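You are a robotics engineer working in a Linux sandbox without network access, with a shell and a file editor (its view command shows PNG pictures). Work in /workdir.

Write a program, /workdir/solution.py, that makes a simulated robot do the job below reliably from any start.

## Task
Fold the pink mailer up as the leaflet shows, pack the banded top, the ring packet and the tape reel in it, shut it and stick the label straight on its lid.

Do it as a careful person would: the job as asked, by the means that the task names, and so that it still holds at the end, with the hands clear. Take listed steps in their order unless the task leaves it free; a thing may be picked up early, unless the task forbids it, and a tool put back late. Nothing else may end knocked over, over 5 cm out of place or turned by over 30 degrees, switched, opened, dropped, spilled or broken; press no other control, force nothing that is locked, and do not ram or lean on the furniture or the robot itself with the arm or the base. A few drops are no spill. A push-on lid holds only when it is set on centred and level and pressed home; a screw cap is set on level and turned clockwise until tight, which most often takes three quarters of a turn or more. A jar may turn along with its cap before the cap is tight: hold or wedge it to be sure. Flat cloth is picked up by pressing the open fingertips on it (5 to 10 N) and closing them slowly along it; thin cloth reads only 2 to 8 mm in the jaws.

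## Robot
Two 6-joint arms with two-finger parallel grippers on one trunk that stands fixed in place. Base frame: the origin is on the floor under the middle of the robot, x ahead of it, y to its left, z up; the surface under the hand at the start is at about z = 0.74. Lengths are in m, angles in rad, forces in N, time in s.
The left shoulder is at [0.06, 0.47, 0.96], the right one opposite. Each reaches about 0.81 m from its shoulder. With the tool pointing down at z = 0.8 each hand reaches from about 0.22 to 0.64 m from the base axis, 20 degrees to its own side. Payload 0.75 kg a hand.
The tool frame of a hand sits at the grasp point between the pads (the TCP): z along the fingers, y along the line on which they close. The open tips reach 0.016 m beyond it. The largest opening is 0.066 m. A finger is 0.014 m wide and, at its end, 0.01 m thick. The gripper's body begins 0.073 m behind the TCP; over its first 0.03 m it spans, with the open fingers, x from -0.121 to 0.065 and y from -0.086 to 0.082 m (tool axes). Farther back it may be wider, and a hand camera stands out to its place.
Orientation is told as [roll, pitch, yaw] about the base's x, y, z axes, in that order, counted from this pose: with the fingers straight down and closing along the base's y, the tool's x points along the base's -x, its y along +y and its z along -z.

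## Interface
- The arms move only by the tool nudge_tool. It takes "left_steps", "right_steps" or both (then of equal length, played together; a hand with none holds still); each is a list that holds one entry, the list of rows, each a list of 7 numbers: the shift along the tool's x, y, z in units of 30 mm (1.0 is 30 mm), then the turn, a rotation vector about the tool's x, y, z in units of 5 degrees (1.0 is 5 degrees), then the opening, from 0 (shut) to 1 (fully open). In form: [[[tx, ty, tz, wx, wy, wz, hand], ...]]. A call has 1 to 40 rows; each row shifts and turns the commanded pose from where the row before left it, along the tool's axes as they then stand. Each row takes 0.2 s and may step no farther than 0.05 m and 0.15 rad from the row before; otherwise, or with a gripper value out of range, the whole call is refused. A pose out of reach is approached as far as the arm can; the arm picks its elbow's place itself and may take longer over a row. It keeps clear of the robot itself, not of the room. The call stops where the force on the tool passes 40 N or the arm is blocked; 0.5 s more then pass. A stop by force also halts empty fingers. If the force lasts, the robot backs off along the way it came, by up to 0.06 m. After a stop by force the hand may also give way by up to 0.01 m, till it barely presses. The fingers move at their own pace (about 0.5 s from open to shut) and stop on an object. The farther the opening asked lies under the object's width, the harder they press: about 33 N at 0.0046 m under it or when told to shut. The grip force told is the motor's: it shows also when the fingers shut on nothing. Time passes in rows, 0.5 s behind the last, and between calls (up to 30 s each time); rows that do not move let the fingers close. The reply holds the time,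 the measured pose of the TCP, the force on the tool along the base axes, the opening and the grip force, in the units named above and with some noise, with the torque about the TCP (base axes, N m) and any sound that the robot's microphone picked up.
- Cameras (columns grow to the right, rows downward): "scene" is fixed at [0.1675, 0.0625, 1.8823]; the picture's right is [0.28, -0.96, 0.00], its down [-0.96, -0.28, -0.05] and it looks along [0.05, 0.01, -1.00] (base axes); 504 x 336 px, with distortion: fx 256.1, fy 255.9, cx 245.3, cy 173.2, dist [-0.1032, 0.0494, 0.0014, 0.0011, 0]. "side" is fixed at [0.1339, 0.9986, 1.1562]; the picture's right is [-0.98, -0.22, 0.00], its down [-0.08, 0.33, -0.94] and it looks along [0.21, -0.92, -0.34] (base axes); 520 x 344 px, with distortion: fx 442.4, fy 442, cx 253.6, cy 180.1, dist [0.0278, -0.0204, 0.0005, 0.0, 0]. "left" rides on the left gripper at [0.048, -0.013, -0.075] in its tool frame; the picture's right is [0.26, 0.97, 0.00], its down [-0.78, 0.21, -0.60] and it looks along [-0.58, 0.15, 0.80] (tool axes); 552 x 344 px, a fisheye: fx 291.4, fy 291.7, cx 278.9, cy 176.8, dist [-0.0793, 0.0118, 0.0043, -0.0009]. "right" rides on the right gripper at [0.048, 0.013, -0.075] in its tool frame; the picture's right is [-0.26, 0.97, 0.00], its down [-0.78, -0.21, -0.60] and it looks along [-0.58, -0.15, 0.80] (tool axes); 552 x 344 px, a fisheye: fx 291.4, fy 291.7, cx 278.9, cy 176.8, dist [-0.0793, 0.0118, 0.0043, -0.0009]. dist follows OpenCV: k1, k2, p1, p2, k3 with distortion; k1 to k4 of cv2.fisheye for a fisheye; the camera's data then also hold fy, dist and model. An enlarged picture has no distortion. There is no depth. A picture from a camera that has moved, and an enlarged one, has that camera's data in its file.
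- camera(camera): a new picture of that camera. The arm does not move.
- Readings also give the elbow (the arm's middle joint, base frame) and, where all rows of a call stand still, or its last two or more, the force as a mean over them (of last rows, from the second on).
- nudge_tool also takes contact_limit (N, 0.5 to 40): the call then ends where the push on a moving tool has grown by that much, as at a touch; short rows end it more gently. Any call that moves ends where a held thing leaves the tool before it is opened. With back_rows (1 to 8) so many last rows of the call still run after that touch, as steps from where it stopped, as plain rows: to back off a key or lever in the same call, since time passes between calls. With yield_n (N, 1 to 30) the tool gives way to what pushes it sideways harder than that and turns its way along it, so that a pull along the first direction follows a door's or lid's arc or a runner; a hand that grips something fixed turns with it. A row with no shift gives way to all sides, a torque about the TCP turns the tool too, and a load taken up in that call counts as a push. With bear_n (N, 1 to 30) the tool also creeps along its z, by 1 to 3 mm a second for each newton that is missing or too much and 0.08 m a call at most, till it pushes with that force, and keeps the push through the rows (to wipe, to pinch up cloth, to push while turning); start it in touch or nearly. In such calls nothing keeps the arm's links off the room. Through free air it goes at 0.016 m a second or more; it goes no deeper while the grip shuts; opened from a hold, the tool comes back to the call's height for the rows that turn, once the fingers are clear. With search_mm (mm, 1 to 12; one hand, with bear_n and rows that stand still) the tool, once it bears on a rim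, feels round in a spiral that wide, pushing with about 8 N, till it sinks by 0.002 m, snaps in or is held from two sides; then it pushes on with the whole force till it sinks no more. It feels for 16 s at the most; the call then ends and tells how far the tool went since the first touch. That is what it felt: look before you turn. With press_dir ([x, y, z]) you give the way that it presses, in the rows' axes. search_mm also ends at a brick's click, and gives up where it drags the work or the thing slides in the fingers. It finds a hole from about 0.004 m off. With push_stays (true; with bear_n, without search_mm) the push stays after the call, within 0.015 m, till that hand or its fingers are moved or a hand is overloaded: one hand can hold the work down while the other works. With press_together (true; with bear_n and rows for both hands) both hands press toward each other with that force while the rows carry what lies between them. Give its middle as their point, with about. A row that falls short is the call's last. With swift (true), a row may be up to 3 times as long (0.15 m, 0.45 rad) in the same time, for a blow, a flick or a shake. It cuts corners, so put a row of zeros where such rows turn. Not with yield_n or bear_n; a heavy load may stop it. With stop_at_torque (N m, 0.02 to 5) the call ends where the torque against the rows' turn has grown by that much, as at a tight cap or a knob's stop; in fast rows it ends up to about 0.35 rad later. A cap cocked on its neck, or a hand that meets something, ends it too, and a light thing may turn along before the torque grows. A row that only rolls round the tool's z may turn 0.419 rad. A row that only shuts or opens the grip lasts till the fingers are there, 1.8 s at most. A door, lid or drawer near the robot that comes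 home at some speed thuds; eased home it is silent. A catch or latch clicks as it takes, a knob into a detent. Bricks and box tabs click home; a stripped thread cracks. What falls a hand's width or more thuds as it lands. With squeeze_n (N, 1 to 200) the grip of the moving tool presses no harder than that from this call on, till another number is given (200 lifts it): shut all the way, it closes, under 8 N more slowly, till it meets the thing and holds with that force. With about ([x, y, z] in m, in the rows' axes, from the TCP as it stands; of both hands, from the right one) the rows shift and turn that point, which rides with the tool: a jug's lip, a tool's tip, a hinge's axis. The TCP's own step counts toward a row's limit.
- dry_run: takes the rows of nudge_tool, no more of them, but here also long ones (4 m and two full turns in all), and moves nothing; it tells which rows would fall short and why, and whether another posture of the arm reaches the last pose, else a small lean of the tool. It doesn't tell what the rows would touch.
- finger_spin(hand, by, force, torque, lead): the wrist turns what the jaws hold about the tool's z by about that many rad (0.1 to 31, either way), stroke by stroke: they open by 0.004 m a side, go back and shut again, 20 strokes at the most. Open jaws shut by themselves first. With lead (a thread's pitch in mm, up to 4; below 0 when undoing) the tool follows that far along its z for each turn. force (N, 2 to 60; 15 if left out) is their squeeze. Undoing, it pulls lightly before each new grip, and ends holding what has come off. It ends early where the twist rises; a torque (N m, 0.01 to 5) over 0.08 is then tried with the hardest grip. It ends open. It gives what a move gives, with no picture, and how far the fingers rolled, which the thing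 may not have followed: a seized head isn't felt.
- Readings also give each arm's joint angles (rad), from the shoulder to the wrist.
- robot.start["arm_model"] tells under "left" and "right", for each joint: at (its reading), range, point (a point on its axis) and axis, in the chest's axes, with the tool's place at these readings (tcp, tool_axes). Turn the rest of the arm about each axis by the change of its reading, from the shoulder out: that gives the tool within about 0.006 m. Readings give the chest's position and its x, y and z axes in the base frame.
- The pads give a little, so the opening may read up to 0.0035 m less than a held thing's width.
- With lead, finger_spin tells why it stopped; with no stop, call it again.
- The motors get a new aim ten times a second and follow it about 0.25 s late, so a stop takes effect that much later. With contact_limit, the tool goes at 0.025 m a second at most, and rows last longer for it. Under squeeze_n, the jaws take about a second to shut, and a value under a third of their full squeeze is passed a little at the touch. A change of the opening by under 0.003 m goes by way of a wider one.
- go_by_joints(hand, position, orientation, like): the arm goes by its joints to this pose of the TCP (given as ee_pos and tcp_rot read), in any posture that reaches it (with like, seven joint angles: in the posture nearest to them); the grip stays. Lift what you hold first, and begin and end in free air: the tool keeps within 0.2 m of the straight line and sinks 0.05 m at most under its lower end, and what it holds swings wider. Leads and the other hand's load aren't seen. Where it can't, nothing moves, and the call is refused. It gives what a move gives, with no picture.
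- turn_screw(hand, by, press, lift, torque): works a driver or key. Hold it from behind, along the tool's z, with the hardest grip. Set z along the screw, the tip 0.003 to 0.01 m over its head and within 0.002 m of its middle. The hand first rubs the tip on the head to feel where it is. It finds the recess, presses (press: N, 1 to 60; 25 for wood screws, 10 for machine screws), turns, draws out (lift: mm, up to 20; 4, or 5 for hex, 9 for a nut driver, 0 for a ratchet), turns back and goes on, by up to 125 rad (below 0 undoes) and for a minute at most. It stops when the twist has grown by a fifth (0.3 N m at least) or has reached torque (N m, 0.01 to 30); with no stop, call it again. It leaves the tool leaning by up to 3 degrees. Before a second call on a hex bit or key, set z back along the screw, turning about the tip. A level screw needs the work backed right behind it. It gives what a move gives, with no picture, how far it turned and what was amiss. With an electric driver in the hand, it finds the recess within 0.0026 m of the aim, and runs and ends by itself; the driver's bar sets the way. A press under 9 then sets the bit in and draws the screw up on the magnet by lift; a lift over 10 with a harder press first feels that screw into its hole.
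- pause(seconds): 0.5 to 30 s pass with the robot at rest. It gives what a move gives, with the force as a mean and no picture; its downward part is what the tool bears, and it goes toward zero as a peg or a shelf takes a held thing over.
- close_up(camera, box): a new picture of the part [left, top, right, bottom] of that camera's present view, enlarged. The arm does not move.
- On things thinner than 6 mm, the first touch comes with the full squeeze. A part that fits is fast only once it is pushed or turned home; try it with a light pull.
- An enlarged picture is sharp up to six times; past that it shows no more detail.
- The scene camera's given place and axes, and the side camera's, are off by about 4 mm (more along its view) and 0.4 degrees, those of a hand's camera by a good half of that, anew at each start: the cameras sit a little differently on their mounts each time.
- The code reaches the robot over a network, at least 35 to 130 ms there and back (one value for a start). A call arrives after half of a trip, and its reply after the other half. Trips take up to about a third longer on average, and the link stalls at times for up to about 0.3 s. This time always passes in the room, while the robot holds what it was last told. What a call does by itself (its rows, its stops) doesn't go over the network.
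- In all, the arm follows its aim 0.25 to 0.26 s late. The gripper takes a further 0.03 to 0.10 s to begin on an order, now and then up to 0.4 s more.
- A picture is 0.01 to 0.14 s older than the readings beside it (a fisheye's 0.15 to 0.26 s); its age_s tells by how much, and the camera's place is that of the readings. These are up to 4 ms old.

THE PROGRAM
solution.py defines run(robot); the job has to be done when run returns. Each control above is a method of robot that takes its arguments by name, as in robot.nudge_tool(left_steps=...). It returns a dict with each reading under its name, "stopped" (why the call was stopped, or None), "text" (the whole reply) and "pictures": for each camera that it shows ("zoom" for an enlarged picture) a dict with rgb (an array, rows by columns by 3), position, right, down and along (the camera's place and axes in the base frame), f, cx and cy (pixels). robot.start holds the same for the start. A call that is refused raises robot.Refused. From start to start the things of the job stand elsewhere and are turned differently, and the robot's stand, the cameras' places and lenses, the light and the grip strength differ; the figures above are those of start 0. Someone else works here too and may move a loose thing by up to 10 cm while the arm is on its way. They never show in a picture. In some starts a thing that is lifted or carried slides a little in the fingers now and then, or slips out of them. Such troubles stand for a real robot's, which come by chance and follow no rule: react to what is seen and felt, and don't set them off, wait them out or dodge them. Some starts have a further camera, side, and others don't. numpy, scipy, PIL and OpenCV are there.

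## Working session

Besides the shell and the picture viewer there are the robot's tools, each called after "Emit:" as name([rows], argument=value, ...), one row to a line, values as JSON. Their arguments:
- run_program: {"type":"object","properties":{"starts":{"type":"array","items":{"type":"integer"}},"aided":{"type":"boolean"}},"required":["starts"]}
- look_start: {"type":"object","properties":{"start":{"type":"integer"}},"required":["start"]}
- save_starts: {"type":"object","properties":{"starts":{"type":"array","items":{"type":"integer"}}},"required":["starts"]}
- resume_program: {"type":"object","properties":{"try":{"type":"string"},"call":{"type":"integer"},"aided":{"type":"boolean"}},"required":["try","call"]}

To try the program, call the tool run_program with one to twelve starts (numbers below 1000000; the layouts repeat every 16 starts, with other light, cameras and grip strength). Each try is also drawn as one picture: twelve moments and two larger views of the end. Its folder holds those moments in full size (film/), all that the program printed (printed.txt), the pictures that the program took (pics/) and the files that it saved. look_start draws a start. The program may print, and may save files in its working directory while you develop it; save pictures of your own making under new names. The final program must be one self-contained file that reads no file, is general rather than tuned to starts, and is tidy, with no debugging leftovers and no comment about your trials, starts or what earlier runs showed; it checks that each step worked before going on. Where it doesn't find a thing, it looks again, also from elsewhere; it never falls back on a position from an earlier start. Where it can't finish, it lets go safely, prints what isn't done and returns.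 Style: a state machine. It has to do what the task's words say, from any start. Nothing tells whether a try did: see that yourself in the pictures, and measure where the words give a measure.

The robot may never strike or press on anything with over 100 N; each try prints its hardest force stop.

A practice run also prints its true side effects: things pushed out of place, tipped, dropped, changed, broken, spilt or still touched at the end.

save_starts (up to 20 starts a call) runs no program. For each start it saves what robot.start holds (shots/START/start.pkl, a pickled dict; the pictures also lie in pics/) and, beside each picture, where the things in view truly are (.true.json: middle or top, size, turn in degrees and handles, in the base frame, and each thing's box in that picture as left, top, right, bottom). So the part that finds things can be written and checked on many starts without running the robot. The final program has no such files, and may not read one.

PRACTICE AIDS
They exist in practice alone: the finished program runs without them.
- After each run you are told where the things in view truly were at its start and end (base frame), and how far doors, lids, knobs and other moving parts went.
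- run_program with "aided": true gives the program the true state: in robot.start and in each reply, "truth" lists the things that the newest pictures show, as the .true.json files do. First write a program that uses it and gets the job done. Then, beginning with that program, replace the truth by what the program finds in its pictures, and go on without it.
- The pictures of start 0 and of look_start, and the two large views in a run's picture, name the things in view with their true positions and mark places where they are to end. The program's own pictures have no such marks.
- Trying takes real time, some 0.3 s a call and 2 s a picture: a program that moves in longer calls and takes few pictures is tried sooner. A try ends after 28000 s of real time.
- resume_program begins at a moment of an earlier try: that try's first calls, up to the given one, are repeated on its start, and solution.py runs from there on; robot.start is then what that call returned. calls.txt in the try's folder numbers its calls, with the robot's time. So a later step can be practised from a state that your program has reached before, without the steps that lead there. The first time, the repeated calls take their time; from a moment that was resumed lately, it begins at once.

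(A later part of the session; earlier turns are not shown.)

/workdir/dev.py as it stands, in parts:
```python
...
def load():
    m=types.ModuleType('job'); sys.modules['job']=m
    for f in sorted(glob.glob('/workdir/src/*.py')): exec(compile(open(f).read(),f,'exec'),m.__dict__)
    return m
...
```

```bash
cd /workdir; cat src/c_job.py
```

```text
# ---------------------------------------------------------------- the job

def other(hand):
    return "left" if hand == "right" else "right"


class Job:
    def __init__(self, robot):
        self.body = Body(robot)
        self.arms = self.body.arms
        self.place = None
        self.anchor = None
        self.folds = {}

    # -- poses in the mailer's frame, written for the right hand; the left hand's are their mirror images

    def way(self, hand, p=None, R=None, force=None, place=None, **rest):
        place = place or self.place
        mirror = np.diag([SIGN[hand], 1.0, 1.0])
        return Way(None if p is None else place.at(mirror @ p),
                   None if R is None else place.R @ mirror @ R @ np.diag([1.0, SIGN[hand], 1.0]),
                   force=None if force is None else place.R @ mirror @ force, **rest)

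    def tip(self, hand):
        return self.place.local(self.arms[hand].pose()[0]) * [SIGN[hand], 1, 1]

    def go(self, hand, *ways, free=False, **options):
        self.body.move({hand: [self.way(hand, **w) for w in ways]}, free, **options)

    def fly(self, hand, p, R, like=None):
        way = self.way(hand, p, R)
        self.body.jump(hand, way.p, way.R, like)

    def park(self, hand):
        self.body.jump(hand, vec(0.30, -0.42 * SIGN[hand], 1.03), DOWN)

    # -- finding and calibrating

    def limber(self):
        """Move both hands up, down, out and in through free air, to learn their joints' friction."""
        def pose(hand, x, y, z):
            return [Way(vec(x, -y * SIGN[hand], z), DOWN, speed=0.1)]

        for point in ((0.36, 0.26, 0.93), (0.36, 0.26, 0.96), (0.40, 0.21, 0.96), (0.40, 0.21, 0.92), (0.36, 0.26, 0.94),
                      (0.39, 0.22, 0.92), (0.39, 0.22, 0.96), (0.35, 0.27, 0.96), (0.35, 0.27, 0.92), (0.30, 0.42, 1.03)):
            self.body.move({hand: pose(hand, *point) for hand in HANDS}, free=True)

    def survey(self):
        body = self.body
        for hand in HANDS:
            self.park(hand)
        self.limber()
        rough = find_blank(body.picture("scene"))
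        if rough is None:
            raise Trouble("the flat mailer was not found")
        above = body.from_above(rough.at(blank_outline()[0]))
        self.place = fit_blank(above, rough)
        views = []
        square = Place(self.place.x[0], self.place.x[1], 0)
        for hand in HANDS:
            for k, (u, v, w, azimuth, tilt, spin) in enumerate((
                    (80, -10, 150, -60, 20, 30), (40, 60, 110, -80, 35, 0), (90, 40, 100, 20, 30, 80),
                    (110, 0, 140, -30, 10, -30), (70, -20, 90, -70, 30, -70), (30, 30, 130, -30, 35, -20))):
                way = self.way(hand, vec(u, v, w), tool(azimuth, tilt, spin), place=square, speed=0.12)
                try:
                    if k == 0:
                        body.jump(hand, way.p, way.R)
                    body.move({hand: [way, Way(rows=2)]}, free=True)
                except Trouble as e:
                    print(hand, k, e)
                    continue
                view = body.picture(hand)
                weight = locate_camera(view, self.place)
                if weight is not None:
                    views.append((view, weight))
            self.park(hand)
        self.place, rms = calibrate(body, self.place, views)
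        print("calibrated", len(views), round(rms, 2), self.place.x, [np.round(a.lag[:, 1:3].ravel() * 1000, 1) for a in self.arms.values()])
        P, N = blank_outline()
        P, N = self.place.at(P), N @ self.place.R.T
        for reach in (14, 6, 3):
            seen, edge, normal = above.match_outline(P, N, reach)
            fit = least_squares(lambda x: np.r_[((above.project(P[seen], turn(x[:3]) @ above.told[0], above.told[1] + x[3:]) - edge) * normal).sum(1), x / 0.005],
                                body.scene_error, loss="soft_l1", f_scale=0.5, x_scale=0.01)
            body.scene_error = fit.x
            body.correct(above)
        body.scene.camera = "scene"
        body.correct(body.scene)

    # -- holding the card down

    def pin(self, hand, p, R, grip, force):
        """Stand the fingertips on the flat card."""
        self.fly(hand, p + [0, 0, 90], R)
        self.go(hand, dict(p=p + [0, 0, 10], R=R, grip=grip), free=True)
        self.body.settle(hand)
        self.go(hand, dict(p=p, speed=0.02), dict(force=vec(0, 0, -force)))
        self.anchor = (hand, self.place, *self.arms[hand].pose())

    def follow(self):
        """The card has gone where the hand that pins it has."""
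        hand, place, p0, R0 = self.anchor
        p1, R1 = self.arms[hand].pose()
        yaw = turn_of(R1 @ R0.T)[2]
        self.place = Place(*(p1 + rot_z(yaw) @ (place.origin - p0))[:2], place.x[2] + yaw)

    def carried(self, goal):
        """The pose of the pinning hand that has the card at `goal`."""
        _, place, p0, R0 = self.anchor
        return goal.at(place.local(p0)), goal.R @ place.R.T @ R0

    def slide(self, x, y):
        """Drag the mailer there with the hand that pins it."""
        hand, goal = self.anchor[0], Place(x, y, self.place.x[2])
        pull = 3 * unit(goal.origin - self.place.origin)
        self.body.move({hand: [Way(force=pull - 10 * EZ), Way(*self.carried(goal), speed=0.05), Way(force=-10 * EZ)]})
        self.follow()

    def square_up(self, goal):
        """Drag the mailer to a place, with the shut fingers of each hand on its side flaps."""
        for _ in range(6):
            miss = goal.x - self.place.x
            print("  square", np.round(miss * [1000, 1000, 57.3], 1))
            if np.abs(miss / [0.008, 0.012, 0.05]).max() < 1:
                return
            start, end = self.place, Place(*goal.x[:2], self.place.x[2] + np.clip(miss[2], -0.36, 0.36))
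            stance = Place(np.clip(start.x[0], 0.29, 0.35), start.x[1], 0)

            def stand(height, place=start, **rest):
                ways = {h: self.way(h, vec(95, 0, height), tool(0, 15, 90), place=stance, **rest) for h in HANDS}
                return {h: Way(place.at(start.local(w.p)), place.R @ start.R.T @ w.R, 0, w.force, w.speed)
                        for h, w in ways.items()}

            def both(*steps, free=False):
                self.body.move({h: [s[h] for s in steps] for h in HANDS}, free)

            for hand, way in stand(90).items():
                if np.linalg.norm(turn_of(way.R.T @ self.arms[hand].pose()[1])) > 0.5:
                    self.body.jump(hand, way.p, way.R)
            both(stand(90, speed=0.15), stand(12), free=True)
            both(stand(4, speed=0.03), stand(4, force=-6 * EZ))
            try:
                both(*[stand(4, Place(*x), speed=0.05) for x in np.linspace(start.x, end.x, 4)[1:]])
            except Stopped:
                end = start
            both(stand(4, end, force=0 * EZ), stand(40, end))
            self.place = end
            self.look()
        raise Trouble("the mailer could not be squared up")

    def unpin(self):
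        hand = self.anchor[0]
        self.follow()
        self.body.move({hand: [Way(*self.carried(self.place), force=np.zeros(3))]})
        self.go(hand, dict(p=self.tip(hand) + [0, 0, 25], speed=0.04), dict(p=self.tip(hand) + [0, 0, 90]), free=True)
        self.anchor = None

    def look(self, **spans):
        """Find the mailer's place from above, and the folds that are named, each within its span of angles."""
        spans = {name.replace("_", " "): span for name, span in spans.items()}
        view = self.body.from_above(np.r_[rim_points(self.place, self.folds, self.body.scene.t),
                                          self.place.at(blank_outline()[0])])
        place, folds = self.place, dict(self.folds)
        for reaches in ((20, 10, 5), (6, 4, 3)):
            for name, (low, high) in spans.items():
                folds[name] = scan_fold([view], place, folds, name, np.arange(low, high + 1, 3))
            place, folds, doubt, n = fit_mailer([view], place, folds, list(spans), reaches)
        print("  look", np.round((place.x - self.place.x) * [1000, 1000, 57.3], 1), n,
              {k: "%.1f+-%.1f" % (folds[k], doubt[k]) for k in spans})
        self.place, self.folds = place, folds
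        if self.anchor:
            self.anchor = (self.anchor[0], place, *self.arms[self.anchor[0]].pose())

    def point(self, panel, uv, folds=None):
        """Where a point of a panel is, for the right hand's side, with these folds."""
        R, t = panel_frames(self.folds if folds is None else folds)[panel]
        return R @ vec(*uv, CARD / 2) + t

    def catch_flap(self, hand, v=-22, grip=0.8):
        """Lay the outer finger's pad against the end of a flat side flap and bend it up by friction, so that it stays
        off the table. The other hand pins the card."""
        arm, edge, R, push = self.arms[hand], (232.8, v), pad_tool(0, 8), -7 * EX
        start = vec(*edge, -1) - pad_corner(R, grip, EX)

        def raised(a):
            shift = self.point("right inner", edge, {"right top": a}) - self.point("right inner", edge, {})
            return dict(p=start + shift, speed=0.06,
                        force=panel_frames({"right top": a})["right inner"][0] @ push * np.interp(a, [20, 45], [1, 0.5]))

        for _ in range(5):
            self.go(hand, dict(p=start + [8, 0, 10], R=R, grip=grip), free=True)
            self.body.settle(hand)
            unloaded = arm.width
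            self.go(hand, dict(p=start + 8 * EX, speed=0.02), dict(force=-2 * EZ),
                    dict(p=start - 2 * EX, force=push - 2 * EZ, rows=3), dict(p=start + [-2, 0, 7], force=push, rows=10),
                    raised(12))
            print("  edge", round((self.tip(hand) - raised(12)["p"])[0], 1), round((arm.width - unloaded) / MM, 1))
            if (self.tip(hand) - raised(12)["p"])[0] > -6 and arm.width - unloaded > 0.5 * MM:
                self.go(hand, *[raised(a) for a in np.linspace(18, 48, 5)],
                        dict(p=raised(48)["p"] + [26, 0, 0], force=0 * EZ), dict(p=start + [14, 0, 25]), free=True)
                return True
            self.go(hand, dict(p=start + [12, 0, 28], force=0 * EZ))
        return False

    def take_flap(self, hand, v=-22, grip=0.8):
        """Swing up the end of a side flap that stands off the table, and shut the fingers on it."""
        def raised(a, away=0):
            R = pad_tool(0, np.interp(a, [16, 62], [12, 28]))
            edge = self.point("right inner", (232.8 + away, v), {"right top": a})
            return dict(p=edge - 33 * grip * R[:, 1] * np.sign(R[0, 1]) + 15 * R[:, 2], R=R, grip=grip, speed=0.06,
                        force=vec(-cosd(a), 0, -sind(a)) * np.interp(a, [30, 55], [4, 0]) * (away == 0))

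        self.go(hand, dict(raised(16, 10), p=raised(16)["p"] + [10, 0, 0]), free=True)
        self.go(hand, dict(raised(16), rows=3), *[raised(a) for a in np.linspace(16, 62, 7)[1:]])
        self.go(hand, dict(p=self.point("right inner", (215, v), {"right top": 62}), grip=0.12, rows=5), dict(grip=0), dict(rows=2))
        return self.arms[hand].width > 1.2 * MM

    # -- the back and front walls

    def pin_flap(self, hand="left"):
        self.pin(hand, vec(142, 0, 6), tool(0, 33), 1, 14)

    def pinch_flap(self, hand):
        """Raise the end of a side flap and take it between the fingers. The other hand pins the card."""
        for _ in range(3):
            self.look()
            self.fly(hand, vec(215, -22, 90), pad_tool(0, 8))
            if self.folds.pop(hand + " top", 0) < 10:
                self.catch_flap(hand)
            if self.take_flap(hand):
                self.folds[hand + " top"] = 62
                return
            self.go(hand, dict(grip=0.8), dict(p=self.tip(hand) + [30, 0, 50]))
            self.park(hand)
        raise Trouble("the %s side flap could not be lifted" % hand)

    def fork(self, a, crease="back"):
        """The right hand's pose with the lid between its open fingers, when the back wall stands at this angle, or
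        when the whole blank is raised by this angle about the front crease."""
        R, grip = tool(0, 60, np.interp(a, [10, 146], [80, -35])), np.interp(a, [100, 101], [1, 0.5])
        p = against(R, {"back": a}, ["lid"], (60, np.interp(a, [30, 100], [171, 151])), -1, grip)
        if crease == "front":
            p = p + 98 * vec(0, cosd(a) - 1, sind(a))
        return dict(p=np.maximum(p, [-np.inf, -np.inf, 41]), R=R, grip=grip)

    def enter_fork(self, a):
        entry = self.fork(a)
        self.fly("right", vec(200, 100, 200), entry["R"], vec(0.5, 0.8, 1.6, -1.6, -0.9, 2.2))
        self.go("right", dict(entry, p=entry["p"] + [95, 0, 30]), dict(entry, p=entry["p"] + [90, 0, 0]),
                dict(entry, speed=0.05), free=True)

    def swing_fork(self, start, end, crease="back"):
        angles = np.linspace(start, end, int(abs(end - start) / 9) + 2)[1:]
        self.go("right", *[self.fork(a, crease) for a in angles], free=True)

    def leave_fork(self, a):
        leave = self.fork(a)
        self.go("right", dict(p=leave["p"] - 110 * leave["R"][:, 2]), free=True)

    def lift_walls(self):
        """Tip the blank up by its left flap, get a finger under the lid, and break the creases of both long walls."""
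        self.park("left")
        self.pin("right", vec(0, -15, 6), tool(0, 33), 0, 14)
        self.pinch_flap("left")
        snap(self, "pinched")
        self.unpin()
        self.tip_blank()

    def tip_blank(self):
        p, R = self.tip("left"), pad_tool(0, 28)
        pitch, pivot = turn(np.radians(10) * EX), vec(0, -121, 0)
        self.go("left", dict(p=pitch @ (p - pivot) + pivot + 2 * EZ, R=pitch @ R, speed=0.04))
        self.place = Place(self.place.x[0] + 0.03, *self.place.x[1:])
        self.go("left", dict(p=pitch @ (p - pivot) + pivot + 2 * EZ, R=pitch @ R, speed=0.04))
        self.enter_fork(0)
        snap(self, "forked")
        self.go("left", dict(p=p + 15 * EZ, R=R, speed=0.04), dict(grip=0.6), dict(p=p + 15 * EZ - 70 * R[:, 2]))
        self.folds["left top"] = 15
        self.pin("left", vec(20, -75, 6), tool(0, 22, -90), 0, 14)
        snap(self, "pinned")
        self.swing_fork(6, 58, "front")
        snap(self, "front")
        self.swing_fork(58, 10, "front")
        self.unpin()
        snap(self, "free")
        self.folds["front"] = 20
        self.pin("left", vec(0, -28, 6), tool(0, 33), 0, 14)
        self.folds["back"] = 78
        self.swing_fork(15, 78)
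        snap(self, "78")
        self.folds["back"] = 30
        self.swing_fork(78, 20)
        self.leave_fork(20)
        self.slide(0.37, self.place.x[1])
        self.unpin()

    def crease_back(self, angle):
        """Fold the back wall over to this angle."""
        rest = self.folds["back"]
        self.enter_fork(rest - 10)
        self.folds["back"] = angle
        self.swing_fork(rest - 10, angle)
        snap(self, "over")
        self.body.call("pause", seconds=20)
        self.folds["back"] = 80
        self.swing_fork(angle, 68)
        self.leave_fork(68)

    def push_back(self, x):
        """Push the mailer away to x and square, with both fingertips of a hand at the foot of its back wall."""
        hand, R = "left" if self.place.x[1] > 0 else "right", tool(-90, 40)
        self.fly(hand, vec(0, -20, 120), R)
        self.go(hand, dict(p=vec(0, 28, 16), R=R, grip=1), free=True)
        self.place = Place(x, self.place.x[1], 0)
        self.go(hand, dict(p=vec(0, 44, 16), R=R, speed=0.04), dict(p=vec(0, -20, 120)), free=True)
        self.park(hand)

    def crease_front(self, angle):
        """Push the front wall over to this angle."""
        def push(a):
            R = pad_tool(-90, np.interp(a, [50, 110], [10, 32]), 8, 90)
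            if a < 65:
                p = self.point("front", (30, -121.3), {"front": a}) - pad_corner(R, 0.5, -EY)
                p = p + R[:, 2] * np.interp(a, [12, 22], [10, 17])
            else:
                p = against(R, {"front": a}, ["front"], (25, -104), 1, 0.5)
            along = vec(0, cosd(a), -sind(a))
            return dict(p=p, R=R, grip=0.5, speed=0.06, force=along * np.interp(a, [25, 55], [4, 0]))

        rest = self.folds["front"]
        entry = dict(push(rest), force=0 * EZ)
        self.fly("right", entry["p"] + [0, -8, 80], entry["R"])
        self.go("right", dict(entry, p=entry["p"] + [0, -8, 30]), dict(entry, p=entry["p"] + [0, -8, 0]), free=True)
        self.go("right", dict(push(rest), rows=3), *[push(a) for a in np.linspace(rest, 70, 7)[1:]])
        snap(self, "70")
        self.folds["front"] = angle
        self.go("right", *[push(a) for a in np.linspace(70, angle, 9)[1:]], free=True)
        snap(self, "over")
        self.body.call("pause", seconds=20)
        self.folds["front"] = 80
        leave = push(68)
        self.go("right", *[push(a) for a in np.linspace(angle, 68, 7)[1:]], dict(p=leave["p"] - 50 * leave["R"][:, 2]),
                dict(p=vec(190, -100, 150)), free=True)

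    # -- the ears and the side walls

    def fold_ear(self, hand, wall, angle=116):
        """Push an ear in with the shut fingers, low down, so that its wall stays as it stands."""
        ear = wall + " ear"

        def push(a):
            R = tool(np.interp(a, [0, 80], [10, -20]) if wall == "back" else -20, 50, 10)
            uv = (113, 62 if wall == "back" else -62)
            return dict(p=against(R, {**self.folds, "right " + ear: a}, ["right " + ear], uv), R=R, grip=0, speed=0.06)

        entry, last = push(0), push(angle)
        aside = entry["p"] + [0, 12 if wall == "back" else -12, 0]
        if self.tip(hand)[2] > 150:
            self.fly(hand, aside + [60, 0, 70], entry["R"])
        self.go(hand, dict(entry, p=aside + [35, 0, 35], speed=0.1), dict(entry, p=aside), free=True)
        self.folds[hand + " " + ear] = angle
        self.go(hand, *[push(a) for a in np.linspace(0, angle, 9)], dict(rows=5), free=True)
        snap(self, "ear")
        self.folds[hand + " " + ear] = 60
        self.go(hand, push(60), dict(p=push(60)["p"] + [45, 0, 25]), free=True)

    def spread_ears(self, hand):
        """Push in between two folded ears and spread the fingers, so that the ears stay in by themselves."""
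        R = tool(-12, 52)
        self.go(hand, dict(p=vec(150, -10, 70), R=R, grip=0.62), dict(p=vec(122, 0, 22)), free=True)
        self.folds.update({hand + " front ear": 147, hand + " back ear": 147})
        self.go(hand, dict(p=vec(52, 0, 18), speed=0.05), dict(grip=0.82, rows=4), dict(rows=8))
        snap(self, "spread")
        self.folds.update({hand + " front ear": 84, hand + " back ear": 84})
        self.go(hand, dict(grip=0.55), dict(p=vec(115, 0, 24), speed=0.05), dict(p=vec(170, -20, 100)), free=True)

    def fold_ears(self, hand):
        self.pin_flap(other(hand))
        self.look(back=(60, 100), front=(60, 100))
        for wall in ("back", "front"):
            self.fold_ear(hand, wall)
        self.spread_ears(hand)

    def erect(self, hand, wall):
        """Push a long wall in from outside until it is upright."""
        R, panel, uv = (tool(-10, 30), "front", (35, -110)) if wall == "front" else (tool(20, 60), "right wing", (86, 138))
        away = EY if wall == "back" else -EY

        def touch(a):
            return against(R, {wall: a}, [panel], uv)

        rest = self.folds[wall]
        aside = vec(20, 0, 50) if wall == "front" else vec(85, 10, 20)
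        self.fly(hand, touch(rest) + 12 * away + aside + [40, 0, 60], R)
        self.go(hand, dict(p=touch(rest) + 12 * away + aside, R=R, grip=0), dict(p=touch(rest) + 12 * away), free=True)
        self.folds[wall] = 95
        self.go(hand, dict(p=touch(95), speed=0.04), dict(rows=3))
        snap(self, "erect")
        self.folds[wall] = 86
        self.go(hand, dict(p=touch(86) + 14 * away, speed=0.04), dict(p=touch(86) + 14 * away + aside),
                dict(p=touch(86) + 14 * away + aside + [40, 0, 60], speed=0.12), free=True)

    def raise_side(self, hand):
        """Take a side flap by its end and stand it upright, which leaves it standing half way."""
        def held(outer, top):
            folds = {"right outer": outer, "right top": top / 2, "right inner": top / 2}
            return dict(p=self.point("right inner", (215, -22), folds), R=pad_tool(0, 90 - outer - top), speed=0.06)

        self.pinch_flap(hand)
        self.folds.update({hand + " outer": 88, hand + " top": 8, hand + " inner": 8, hand + " front ear": 88, hand + " back ear": 88})
        self.go(hand, *[held(*x) for x in np.linspace((10, 52), (88, 4), 8)[1:]], dict(rows=5))
        snap(self, "upright")
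        self.folds.update({hand + " outer": 45})
        self.go(hand, *[held(*x) for x in np.linspace((88, 4), (48, 22), 4)[1:]], dict(grip=0.5))
        self.go(hand, dict(p=self.tip(hand) + [25, 0, 45]), free=True)

    def die(self, u, w, lean, grip, spin=0, **rest):
        """The hand over a side wall, with the end of its outer pad at u and w; `spin` turns it about the inner pad."""
        R = pad_tool(0, lean, -4, 90)
        inner = vec(u, -16, w) - 66 * grip * R[:, 1] * np.sign(R[0, 1])
        R = R @ rot_z(np.radians(spin))
        return dict(p=inner + 33 * grip * R[:, 1] * np.sign(R[0, 1]), R=R, grip=grip, **{"speed": 0.05, **rest})

    def fly_die(self, hand, *pose):
        way = self.die(*pose)
        self.fly(hand, way["p"], way["R"], vec(1, 0.5, 1.5, 0, 1, -2.5))

    def roll_side(self, hand):
        """Push a side flap up and roll its inner wall over with one finger, while the other backs its outer wall,
        then press the two together and slide the tab into its slot. Tells whether it clicked."""
        die = self.die
        self.fly_die(hand, 280, 190, 33, 1, 55)
        self.go(hand, die(265, 120, 33, 1, 55, speed=0.1), die(255, 56, 33, 1, 55, speed=0.1), free=True)
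        self.folds.update({hand + " outer": 90, hand + " top": 65, hand + " inner": 65})
        self.go(hand, die(135, 54, 33, 1, 28), die(92, 42, 25, 0.9, 10), die(85, 36, 0, 0.7), die(85, 20, 0, 0.58), free=True)
        snap(self, "deep")
        self.folds.update({hand + " top": 82, hand + " inner": 98})
        clicks = self.body.clicks
        for _ in range(3):
            self.go(hand, die(85, 22, 0, 0.35, rows=3), die(84.5, 25, 0, 0.14, rows=3), dict(grip=0), dict(rows=2),
                    squeeze_n=200)
            self.go(hand, dict(rows=3), die(82, 20, 0, 0, force=-15 * EZ, rows=6), dict(rows=3), squeeze_n=6)
            snap(self, "shut")
            self.go(hand, dict(force=0 * EZ), die(85, 22, 0, 0.35), squeeze_n=200)
            if self.body.clicks > clicks:
                break
        self.go(hand, dict(grip=0.5), die(96, 100, 0, 0.5, speed=0.08), free=True)
        return self.body.clicks > clicks

    def hold_side(self, hand):
        """Press on top of a rolled side wall with both fingertips."""
        self.pin(hand, vec(75, -10, 80), tool(0, 30), 0.8, 14)

    def carry(self, hand, goal):
        """Take the mailer by a rolled side wall and slide it to a place."""
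        self.fly_die(hand, 96, 170, 0, 0.5)
        self.go(hand, self.die(96, 100, 0, 0.5, speed=0.1), self.die(96, 45, 0, 0.5), free=True)
        self.go(hand, dict(grip=0), dict(rows=2))
        path = [Place(*x) for x in np.linspace(self.place.x, goal.x, 5)[1:]]
        self.place = goal
        self.go(hand, *[self.die(80, 46, 0, 0, place=place) for place in path], dict(grip=0.5), dict(rows=2),
                self.die(96, 100, 0, 0.5), free=True)
```

```bash
cd /workdir; for f in stages.py dev.py clear.py opt.py r.py t6.py sh.py solution.py; do echo "#### $f"; cat $f; done
```

```text
#### stages.py
from dev import *
def lifted(job):
    job.lift_walls()
def back(job):
    job.pin_flap(); job.look(back=(0,55))
    job.crease_back(150)
    job.unpin(); job.park('left'); job.park('right')
    job.look(back=(0,100),front=(0,45))
def walls(job):
    job.push_back(0.415); job.look()
    job.pin_flap(); job.look(front=(0,45))
    job.crease_front(150); job.park('right')
    job.look(back=(60,100),front=(0,100))
def ears(job):
    for wall in ('back','front'): job.fold_ear('right',wall)
    job.spread_ears('right')
    job.park('right'); job.unpin(); job.park('left')
    job.fold_ears('left'); job.park('left')
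    job.look(back=(50,95),front=(50,95)); state(job,'ears',1)
    job.erect('left','back'); job.erect('left','front'); job.park('left')
    job.look(back=(50,95),front=(50,95)); state(job,'erect',1)
def raised(job):
    job.raise_side('left'); job.park('left')
    job.look(back=(50,95),front=(50,95)); state(job,'raised',1)
def left(job):
    assert job.roll_side('left')
    job.unpin(); job.park('right')
    job.look(back=(50,95),front=(50,95)); state(job,'left',1)
    job.carry('left',Place(0.355,0.05,0))
    job.hold_side('left')
    job.look(back=(50,95),front=(50,95))
def raised2(job):
    job.raise_side('right')
def right(job):
    assert job.roll_side('right')
    job.unpin(); job.park('left'); job.park('right')
    job.look(back=(50,95),front=(50,95))
    snap(job,'end',('side','scene'))
def play(robot,first,*names,quiet=0):
    job=watch(find_ckpt(robot,first) if isinstance(first,str) else first)
    if first in ('back','walls','ears'):
        keep=dict(job.folds); job.look(back=(0,100)); assert job.folds['back']>60,'replay diverged'
    for i,n in enumerate(names):
        J.snap=snap if i>=quiet else (lambda *a,**k:None)
        job.nocheck=i<quiet
        globals()[n](job); ckpt(job,n)
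    return job
#### dev.py
# development harness: loads src/*.py into one module, checkpoints, snapshots
import sys,types,glob,pickle,os,json
def load():
    m=types.ModuleType('job'); sys.modules['job']=m
    for f in sorted(glob.glob('/workdir/src/*.py')): exec(compile(open(f).read(),f,'exec'),m.__dict__)
    return m
J=load(); globals().update({k:v for k,v in J.__dict__.items() if not k.startswith('__')})
np.set_printoptions(precision=3,suppress=True,linewidth=200)
class Counted:
    def __init__(s,robot,n=0): s._r=robot; s.n=n; s.start=robot.start; s.Refused=robot.Refused; s.truth={}
    def __getattr__(s,k):
        f=getattr(s._r,k)
        def g(**a):
            s.n+=1
            r=f(**a)
            for t in r.get('truth',[]): s.truth[t['name']]=dict(t,n=s.n)
            for l in r['text'].split('\n'):
                if 'heard' in l or 'fell short' in l or 'falls short' in l: print('  [%d] %s'%(s.n,l[:200]))
            if 'left_force' in r:
                with open('log.txt','a') as o: o.write('%d %s t=%.1f '%(s.n,k,r['time_s'])+' '.join('%s p%s F%s w%.1f'%(h[0],np.round(np.array(r[h+'_ee_pos'])*1000).astype(int),np.round(r[h+'_force']).astype(int),r[h+'_width']*1000) for h in HANDS)+'\n')
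            if r['stopped']: print('  [%d] STOP'%s.n,r['stopped'])
            return r
        return g
def ckpt(job,name):
    r=job.body.robot; job.body.robot=None
    pickle.dump((r.n,job),open(f'ck_{name}.pkl','wb')); job.body.robot=r
    print(f'== checkpoint {name}: call {r.n}, t={job.body.reply["time_s"]}')
def restore(robot,path):
    n,job=pickle.load(open(path,'rb')); job.body.robot=Counted(robot,n); return job
def find_ckpt(robot,name):
    # newest checkpoint of that name that matches the resumed state
    for f in sorted(glob.glob(f'/workdir/runs/*/ck_{name}.pkl'),key=os.path.getmtime,reverse=True):
        n,job=pickle.load(open(f,'rb'))
        d=np.array(job.body.reply['right_joint angles']+job.body.reply['left_joint angles'])-(robot.start['right_joint angles']+robot.start['left_joint angles'])
        if abs(job.body.reply['time_s']-robot.start['time_s'])<5 and np.abs(d).max()<0.06:
            job.body.robot=Counted(robot,n); job.body.__dict__.setdefault('clicks',0); print('restored',f,n); return job
    raise Exception('no checkpoint '+str(robot.start['time_s']))
SN=[0]
def snap(job,tag,cams=('side',),centre=(0,20,70),half=150,truth=True):
    b=job.body; SN[0]+=1
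    cams=[c for c in cams if c!='side' or getattr(job,'has_side',True)]
    for c in cams:
        if c=='side':
            if not hasattr(b,'side_view'): b.side_view=b.picture('side')
            v=b.side_view; P=job.place.at(centre); q=v.project(P); h=half*MM*v.data['f']/np.linalg.norm(P-v.t)
            v=b.picture('side',[max(0,q[0]-1.5*h),max(0,q[1]-h),min(519,q[0]+1.5*h),min(343,q[1]+h)])
        elif c=='scene': v=b.from_above(job.place.at(np.array(centre)+np.array([[1,1,0],[-1,1,0],[1,-1,0],[-1,-1,0]])*half*0.8))
        else: v=b.picture(c)
        cv2.imwrite(f's{SN[0]:02d}_{tag}_{c}.png',v.rgb[:,:,::-1]); 
        vv=View.__new__(View); vv.__dict__={k:x for k,x in v.__dict__.items() if k not in('light','pink','evidence')}
        pickle.dump((vv,job.place.x,{h:(a.q,a.width) for h,a in job.arms.items()},dict(b.robot.truth),b.robot.n),open(f's{SN[0]:02d}_{tag}_{c}.pkl','wb'))
    state(job,f'{SN[0]:02d} {tag}',len(cams) if truth else 0)
def state(job,tag,k=0):
    b=job.body; T=b.robot.truth; s=''
    if k:
        for n,t in sorted(T.items()):
            if t['n']>b.robot.n-k and 'now' in t and abs(t['now'])>2.5: s+=' %s=%d'%(''.join(w[0] for w in n.split()[2:]).upper(),round(t['now']))
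        f=true_folds(T)
        for h in HANDS:
            if f.get(h+' inner',0)+f.get(h+' top',0)>130:
                R,t=panel_frames(f)[h+' inner']; e=R@vec(SIGN[h]*237.1,0,CARD/2)+t; s+=' %stab u%.1f w%.1f'%(h[0],abs(e[0]),e[2])
        m=T.get('pink mailer')
        if m and m['n']>b.robot.n-k: s+=' | box %s yaw %.1f tilt %s'%(np.round(job.place.local(m['centre'])).astype(int),m['yaw']+90-np.degrees(job.place.x[2]),m['tilt'])
    print(f'[{b.robot.n}] {tag}:',' '.join('%s%s e%s F%s w%.0f'%(h[0].upper(),np.round(job.place.local(a.pose()[0])).astype(int),np.round(b.error(h)@job.place.R/MM).astype(int),np.round(a.load@job.place.R).astype(int),a.width/MM) for h,a in job.arms.items() if a.pose()[0][2]<1.0 and not(job.anchor and job.anchor[0]==h)).replace('  ',' ').replace('  ',' '),s)

def tip(job,h,tag=''):
    a=job.arms[h]; print('   ',tag,h[0].upper(),np.round(job.place.local(a.pose()[0]),1),'dq',np.round((a.q-a.aim)*1000).astype(int),'F',np.round(a.load@job.place.R).astype(int))

import clear
JOB=[None]; LAST=[{}]
_plan=Body.plan
def plan(self,ways):
    steps=_plan(self,ways); job=JOB[0]
    if job is not None and job.place is not None and not getattr(job,'nocheck',0):
        n=max(map(len,steps.values())); res={}; f0,f1=LAST[0],dict(job.folds)
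        for i in sorted(set(np.linspace(0,n-1,min(n,6)).astype(int))):
            t=(i+1)/n; f={k:f0.get(k,0)*(1-t)+f1.get(k,0)*t for k in {*f0,*f1}}
            clear.check(job,{h:steps[h][i][:2] if h in steps else (a.q,a.grip) for h,a in self.arms.items()},f,res)
        LAST[0]=f1; r=clear.report(res,6)
        if r: print('  [%d] near: %s'%(self.robot.n+1,r))
    return steps
def watch(job): JOB[0]=job; LAST[0]=dict(job.folds); Body.plan=plan; return job

def short(n): return n.replace('pink mailer ','').replace(' wall top',' top').replace(' wall','').replace('tuck flap','tuck').replace('lid wing','wing')
def true_folds(T): return {short(n):t['now'] for n,t in T.items() if 'now' in t}
def reload_view(f):
    vv,px,Q,T,n=pickle.load(open(f,'rb')); v=View(dict(vv.data,rgb=vv.rgb)); v.R,v.t=vv.R,vv.t; v.camera=vv.camera
    return v,Place(*px),T
def overlay(v,place,folds,scale=1):
    im=cv2.resize(v.rgb[:,:,::-1].copy(),None,fx=scale,fy=scale,interpolation=cv2.INTER_CUBIC)
    for q in v.project(rim_points(place,folds,v.t)):
        if abs(q).max()<3000: cv2.circle(im,tuple(np.round((q+0.5)*scale-0.5).astype(int).tolist()),1 if scale>1 else 0,(0,255,0),-1)
    return im

J.snap=snap
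def run_view(job,path):
    d=json.load(open(path[:-4]+'.json')); v=View(dict(d,rgb=cv2.imread(path)[:,:,::-1].copy())); v.camera='scene'; job.body.correct(v); return v

# ---- offline rehearsal: the arms follow their aims exactly, nothing is seen
class Mock:
    n=0; truth={}
def rehearse(path,place=None):
    n,job=pickle.load(open(path,'rb')); b=job.body; b.robot=Mock()
    job.nocheck=0
    if place is not None: job.place=place
    def call(name,**a):
        b.robot.n+=1; b.clicks=b.robot.n
        if name=='go_by_joints': b.arms[a['hand']].reading=np.delete(a['like'],2)
        if name=='nudge_tool':
            for h,arm in b.arms.items():
                if h+'_steps' in a:
                    arm.reading=arm.aim-arm.offset; arm.width=max(arm.grip*0.066+np.linalg.norm(arm.force)*0.0002,0.002)
                    m=np.minimum(arm.aim-arm.LOW,arm.HIGH-arm.aim); d=np.linalg.norm(arm.chain(arm.aim)[2][3]-arm.shoulder)
                    if m.min()<0.15 or d>0.58 or abs(arm.aim[4])<0.2: print('  [%d] %s q'%(b.robot.n,h),np.round(arm.aim,2),'reach %.3f'%d)
        return dict(stopped=None,text='click')
    b.call=call; job.look=lambda **k:None
    J.snap=lambda job,tag,*a,**k:state(job,tag)
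    for a in b.arms.values(): a.learn=lambda:None
    return watch(job)
#### clear.py
# dev only: clearance of planned moves against panels, table, plate and the other hand
import numpy as np, cv2, sys
J=sys.modules['job']
def box(x,y,z,s=12):
    g=[np.linspace(a,b,max(2,int(abs(b-a)/s)+2)) for a,b in (x,y,z)]
    P=np.stack(np.meshgrid(*g),-1).reshape(-1,3)
    on=sum((P[:,i]==g[i][0])|(P[:,i]==g[i][-1]) for i in range(3))>0
    return P[on]
FIX={'rail':box((-30,30),(-84,84),(-117,-89)),'cam':box((35,66),(-30,30),(-115,-88)),'brk':box((-121,-35),(-25,25),(-160,-113)),'wrist':box((-32,32),(-32,32),(-245,-115))}
def parts(arm,q,grip):
    p,R,pts,_=arm.chain(q); g=grip*33; F=[]
    for z in np.arange(28,89,6):
        w=min(28,7+21*z/66); t=min(26,max(10,0.45*z))
        F+=[(x,s*(g+y),-z) for x in(-w,0,w) for s in(-1,1) for y in ((0,) if x else (0,t))]
    out={k:v*1e-3@R.T+p for k,v in dict(FIX,fing=np.array(F)).items()}
    d=J.unit(pts[2]-pts[3]); a=J.unit(np.cross(d,[0,0,1.])); b=np.cross(d,a)
    out['fore']=np.array([pts[3]+d*s+0.03*(a*np.cos(k)+b*np.sin(k)) for s in np.arange(0,0.3,0.02) for k in np.arange(0,6.28,0.785)])
    return out
def seg_dist(P,poly):
    A=np.array(poly,float); B=np.roll(A,-1,0); D=B-A
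    t=np.clip(((P[:,None]-A)*D).sum(2)/((D*D).sum(1)+1e-9),0,1); d=np.linalg.norm(P[:,None]-A-t[...,None]*D,axis=2).min(1)
    c=((A[:,1]>P[:,None,1])!=(B[:,1]>P[:,None,1]))&(P[:,None,0]<D[:,0]*(P[:,None,1]-A[:,1])/(D[:,1]+1e-12)+A[:,0])
    return np.where(c.sum(1)%2,0,d)
def check(job,Q,folds,res):
    S={h:parts(job.arms[h],*Q[h]) for h in Q}
    def note(k,d): res[k]=min(res.get(k,1e9),d)
    fr=J.panel_frames(folds)
    for h,ps in S.items():
        for k,P in ps.items():
            note((h[0],k,'table'),(P[:,2].min()-0.74)*1e3)
            note((h[0],k,'plate'),np.maximum(P[:,0]-0.18,P[:,2]-0.833).min()*1e3)
            L=job.place.local(P)
            if np.abs(L).max(1).min()>300: continue
            for n,(R,t) in fr.items():
                X=(L-t)@R; near=np.abs(X[:,2]-1.35)<20
                if near.any(): note((h[0],k,n),np.hypot(seg_dist(X[near,:2],J.PANELS[n][3]),X[near,2]-1.35).min()-1.35)
    from scipy.spatial import cKDTree
    for k,P in S['left'].items():
        T=cKDTree(P)
        for k2,P2 in S['right'].items(): note(('l',k,'R'+k2),T.query(P2,distance_upper_bound=0.1)[0].min()*1e3-18)
def report(res,limit=8):
    return ' '.join('%s:%s-%s=%.0f'%(*k,d) for k,d in sorted(res.items(),key=lambda x:x[1]) if d<limit)
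#### opt.py
# dev only: clearance of one hand in the mailer frame (right hand), for choosing orientations
import sys; sys.path.insert(0,'/workdir')
from dev import *
from clear import FIX,seg_dist,box
FIXF={'rail':box((-30,30),(-84,84),(-117,-89),9),'cam':box((35,66),(-30,30),(-115,-88),9),'brk':box((-121,-35),(-25,25),(-160,-113),10),'wrist':box((-32,32),(-32,32),(-245,-115),14)}
def hand_pts(grip,z0=20):
    g=grip*33; F=[]
    for z in np.arange(z0,89,4):
        w=min(28,7+21*z/66); t=min(26,max(10,0.45*z))
        F+=[(x,s*(g+y),-z) for s in(-1,1) for x,y in ((-w,0),(w,0),(-7,t),(7,t),(-(w+7)/2,t/2),((w+7)/2,t/2))]
    return dict(FIXF,fing=np.array(F))
def gaps(p,R,grip,folds,skip=(),z0=20,names=None):
    out={}; fr=panel_frames(folds)
    for k,P in hand_pts(grip,z0).items():
        L=P@R.T+p; out[k,'table']=L[:,2].min()-3
        for n,(Rn,t) in fr.items():
            if (k,n) in skip or (names and n not in names): continue
            X=(L-t)@Rn; near=np.abs(X[:,2]-1.35)<25
            if near.any(): out[k,n]=np.hypot(seg_dist(X[near,:2],PANELS[n][3]),np.maximum(0,np.abs(X[near,2]-1.35)-5)).min()+min(0,0)
    return out
def worst(g,n=3): return ' '.join('%s-%s=%.0f'%(*k,v) for k,v in sorted(g.items(),key=lambda x:x[1])[:n])
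#### r.py
from stages import *
import stages
job=rehearse('runs/056_start5/ck_walls.pkl'); stages.snap=J.snap=stages.state=lambda *a,**k:print(a[1])
job.folds['left top']=15
ears(job); raised(job); left(job); raised2(job); right(job)
#### t6.py
from opt import *
job=rehearse('runs/056_start5/ck_raised.pkl')
F=dict(front=86,back=86)
way=[(255,120,33,1),(255,56,33,1),(135,54,33,1),(92,42,25,.9),(85,36,0,.7),(85,20,0,.58),(84.5,22,0,.14),(96,100,0,.5)]
for cam,side,v,yaw in ((90,-4,-16,0),(90,-8,-14,0),(90,-4,-16,15),(90,-4,-16,-15),(-90,33,4,0)):
    for pl in ((0.415,0.0),(0.415,-0.1),(0.355,0.0),(0.355,0.1)):
        out=[];q=None;G={}
        pts=np.concatenate([np.linspace(a,b,8) for a,b in zip(way,way[1:])])
        Q=[]
        for u,w,lean,grip in pts:
            R=pad_tool(0,lean,side,cam); p=vec(u,v,w)-33*grip*R[:,1]*np.sign(R[0,1])
            W=job.way('right',p,R,place=Place(*pl,np.radians(yaw))); arm=job.arms['right']
            arm.LOW=arm.LOW*0-9; arm.HIGH=arm.HIGH*0+9
            q=arm.solve(W.p,W.R,vec(1,.5,1.5,0,1,0) if q is None else q)
            if q is None: break
            Q.append(q)
            if pl==(0.415,0.0):
                for k,x in gaps(p,R,grip,F,names=('front','back','lid','tuck','right wing')).items(): G[k]=min(G.get(k,99),x)
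        Q=np.unwrap(np.array(Q),axis=0)
        print(cam,side,yaw,pl,len(Q),'q3',Q[:,3].min().round(2),Q[:,3].max().round(2),'q4',Q[:,4].min().round(2),'q5',Q[:,5].min().round(2),Q[:,5].max().round(2),worst(G) if G else '')
#### sh.py
# montage of the snapshots of the newest run:  sh.py cols scale [pattern] [run]
import sys,glob,os
from mont import mont
D=sys.argv[4] if len(sys.argv)>4 else max(glob.glob('/workdir/runs/*'),key=os.path.getmtime)
pat=sys.argv[3] if len(sys.argv)>3 else 's*'
F=sorted(sum([glob.glob(f'{D}/{p}.png') for p in pat.split(',')],[])); print(D,len(F))
if not F: F=[D+"/film.png"]
mont(F,'/workdir/v/a.png',int(sys.argv[1]),float(sys.argv[2]))
#### solution.py
import sys; sys.path.insert(0,'/workdir')
from stages import *
def run(robot):
    job=watch(find_ckpt(robot,'walls')); job.nocheck=1
    for n in ('ears','raised','left','raised2','right'): globals()[n](job); ckpt(job,n)
```

```bash
cd /workdir; ls runs/067_start5 | head -50; ls v start0 start0/pics; cat shots/5/pics/000_scene.true.json | python3 -c "
import json,sys
d=json.load(sys.stdin)
for t in (d if isinstance(d,list) else d.get('things',d)): print(json.dumps(t)[:400])
"
```

```text
calls.txt
ck_ears.pkl
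ck_left.pkl
ck_raised.pkl
ck_raised2.pkl
ck_right.pkl
film
film.png
log.txt
pics
printed.txt
s01_ear_side.pkl
s01_ear_side.png
s02_ear_side.pkl
s02_ear_side.png
s03_spread_side.pkl
s03_spread_side.png
s04_ear_side.pkl
s04_ear_side.png
s05_ear_side.pkl
s05_ear_side.png
s06_spread_side.pkl
s06_spread_side.png
s07_erect_side.pkl
s07_erect_side.png
s08_erect_side.pkl
s08_erect_side.png
s09_upright_side.pkl
s09_upright_side.png
s10_deep_side.pkl
s10_deep_side.png
s11_shut_side.pkl
s11_shut_side.png
s12_upright_side.pkl
s12_upright_side.png
s13_deep_side.pkl
s13_deep_side.png
s14_shut_side.pkl
s14_shut_side.png
s15_end_scene.pkl
s15_end_scene.png
s15_end_side.pkl
s15_end_side.png
solution.py
start0:
pics

start0/pics:
000_left.json
000_left.png
000_right.json
000_right.png
000_scene.json
000_scene.png
000_side.json
000_side.png

v:
a.png
all.png
b.png
blank.png
s0_left.png
s0_right.png
s0_scene.png
s0_side.png
{"name": "pink mailer", "centre": [0.334, 0.048, 0.741], "size": [0.166, 0.098, 0.003], "yaw": -101.0, "tilt": 0, "foot_top_z": [0.74, 0.743], "box": [244, 163, 293, 194]}
{"name": "banded top", "centre": [0.447, 0.372, 0.757], "size": [0.115, 0.05, 0.017], "yaw": -83.0, "tilt": 0, "foot_top_z": [0.749, 0.766], "box": [154, 147, 189, 168]}
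{"name": "pink mailer inside", "top": [0.338, 0.047, 0.743], "size": [0.122, 0.071], "yaw": -101.0}
{"name": "ring packet", "centre": [0.372, 0.389, 0.757], "size": [0.058, 0.042, 0.016], "yaw": -95.0, "tilt": 0, "foot_top_z": [0.749, 0.765], "box": [160, 173, 178, 187]}
{"name": "tape reel", "centre": [0.304, 0.341, 0.757], "size": [0.05, 0.05, 0.016], "yaw": -87.0, "tilt": 0, "foot_top_z": [0.749, 0.765], "box": [177, 190, 193, 205]}
{"name": "label", "centre": [0.325, -0.325, 0.815], "size": [0.06, 0.085, 0.0], "yaw": -90.0, "tilt": 0, "foot_top_z": [0.814, 0.816], "box": [373, 148, 394, 170]}
{"name": "small green board", "centre": [0.378, 0.369, 0.744], "size": [0.15, 0.22, 0.009], "yaw": -87.0, "tilt": 0, "foot_top_z": [0.74, 0.749], "box": [152, 143, 202, 213]}
{"name": "pink mailer left inner wall", "centre": [0.373, 0.243, 0.741], "handles": [[0.378, 0.271, 0.741]], "moves": "turns", "axis": [0.98, -0.2, 0.0], "pivot": [0.366, 0.208, 0.741], "now": 0.0, "shut_open": [90.0, 0.0], "box": [200, 162, 223, 188]}
{"name": "pink mailer left wall top", "centre": [0.365, 0.205, 0.741], "moves": "turns", "axis": [0.98, -0.2, 0.0], "pivot": [0.364, 0.201, 0.741], "now": 0.0, "shut_open": [90.0, 0.0], "box": [221, 162, 225, 188]}
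{"name": "pink mailer right outer wall", "centre": [0.31, -0.07, 0.741], "moves": "turns", "axis": [-0.98, 0.2, 0.0], "pivot": [0.317, -0.034, 0.741], "now": -0.0, "shut_open": [90.0, 0.0], "box": [293, 165, 315, 195]}
{"name": "pink mailer right front ear", "centre": [0.232, -0.035, 0.741], "handles": [[0.232, -0.051, 0.741]], "moves": "turns", "axis": [-0.98, 0.2, 0.0], "pivot": [0.234, -0.014, 0.741], "now": -0.0, "shut_open": [90.0, 0.0], "box": [292, 195, 306, 214]}
{"name": "pink mailer right wall top", "centre": [0.302, -0.109, 0.741], "moves": "turns", "axis": [-0.98, 0.2, 0.0], "pivot": [0.303, -0.105, 0.741], "now": 0.0, "shut_open": [90.0, 0.0], "box": [315, 179, 317, 194]}
{"name": "pink mailer front wall", "centre": [0.25, 0.065, 0.741], "moves": "turns", "axis": [0.2, 0.98, 0.0], "pivot": [0.286, 0.058, 0.741], "now": -0.0, "shut_open": [90.0, 0.0], "box": [244, 191, 292, 215]}
{"name": "pink mailer left outer wall", "centre": [0.357, 0.166, 0.741], "moves": "turns", "axis": [0.98, -0.2, 0.0], "pivot": [0.35, 0.13, 0.741], "now": -0.0, "shut_open": [90.0, 0.0], "box": [222, 161, 246, 191]}
{"name": "pink mailer right back ear", "centre": [0.396, -0.068, 0.741], "handles": [[0.39, -0.082, 0.741]], "moves": "turns", "axis": [-0.98, 0.2, 0.0], "pivot": [0.403, -0.047, 0.741], "now": 0.0, "shut_open": [90.0, 0.0], "box": [293, 146, 305, 161]}
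{"name": "pink mailer right inner wall", "centre": [0.295, -0.147, 0.741], "handles": [[0.289, -0.175, 0.741]], "moves": "turns", "axis": [-0.98, 0.2, 0.0], "pivot": [0.302, -0.112, 0.741], "now": 0.0, "shut_open": [90.0, 0.0], "box": [316, 177, 338, 194]}
```

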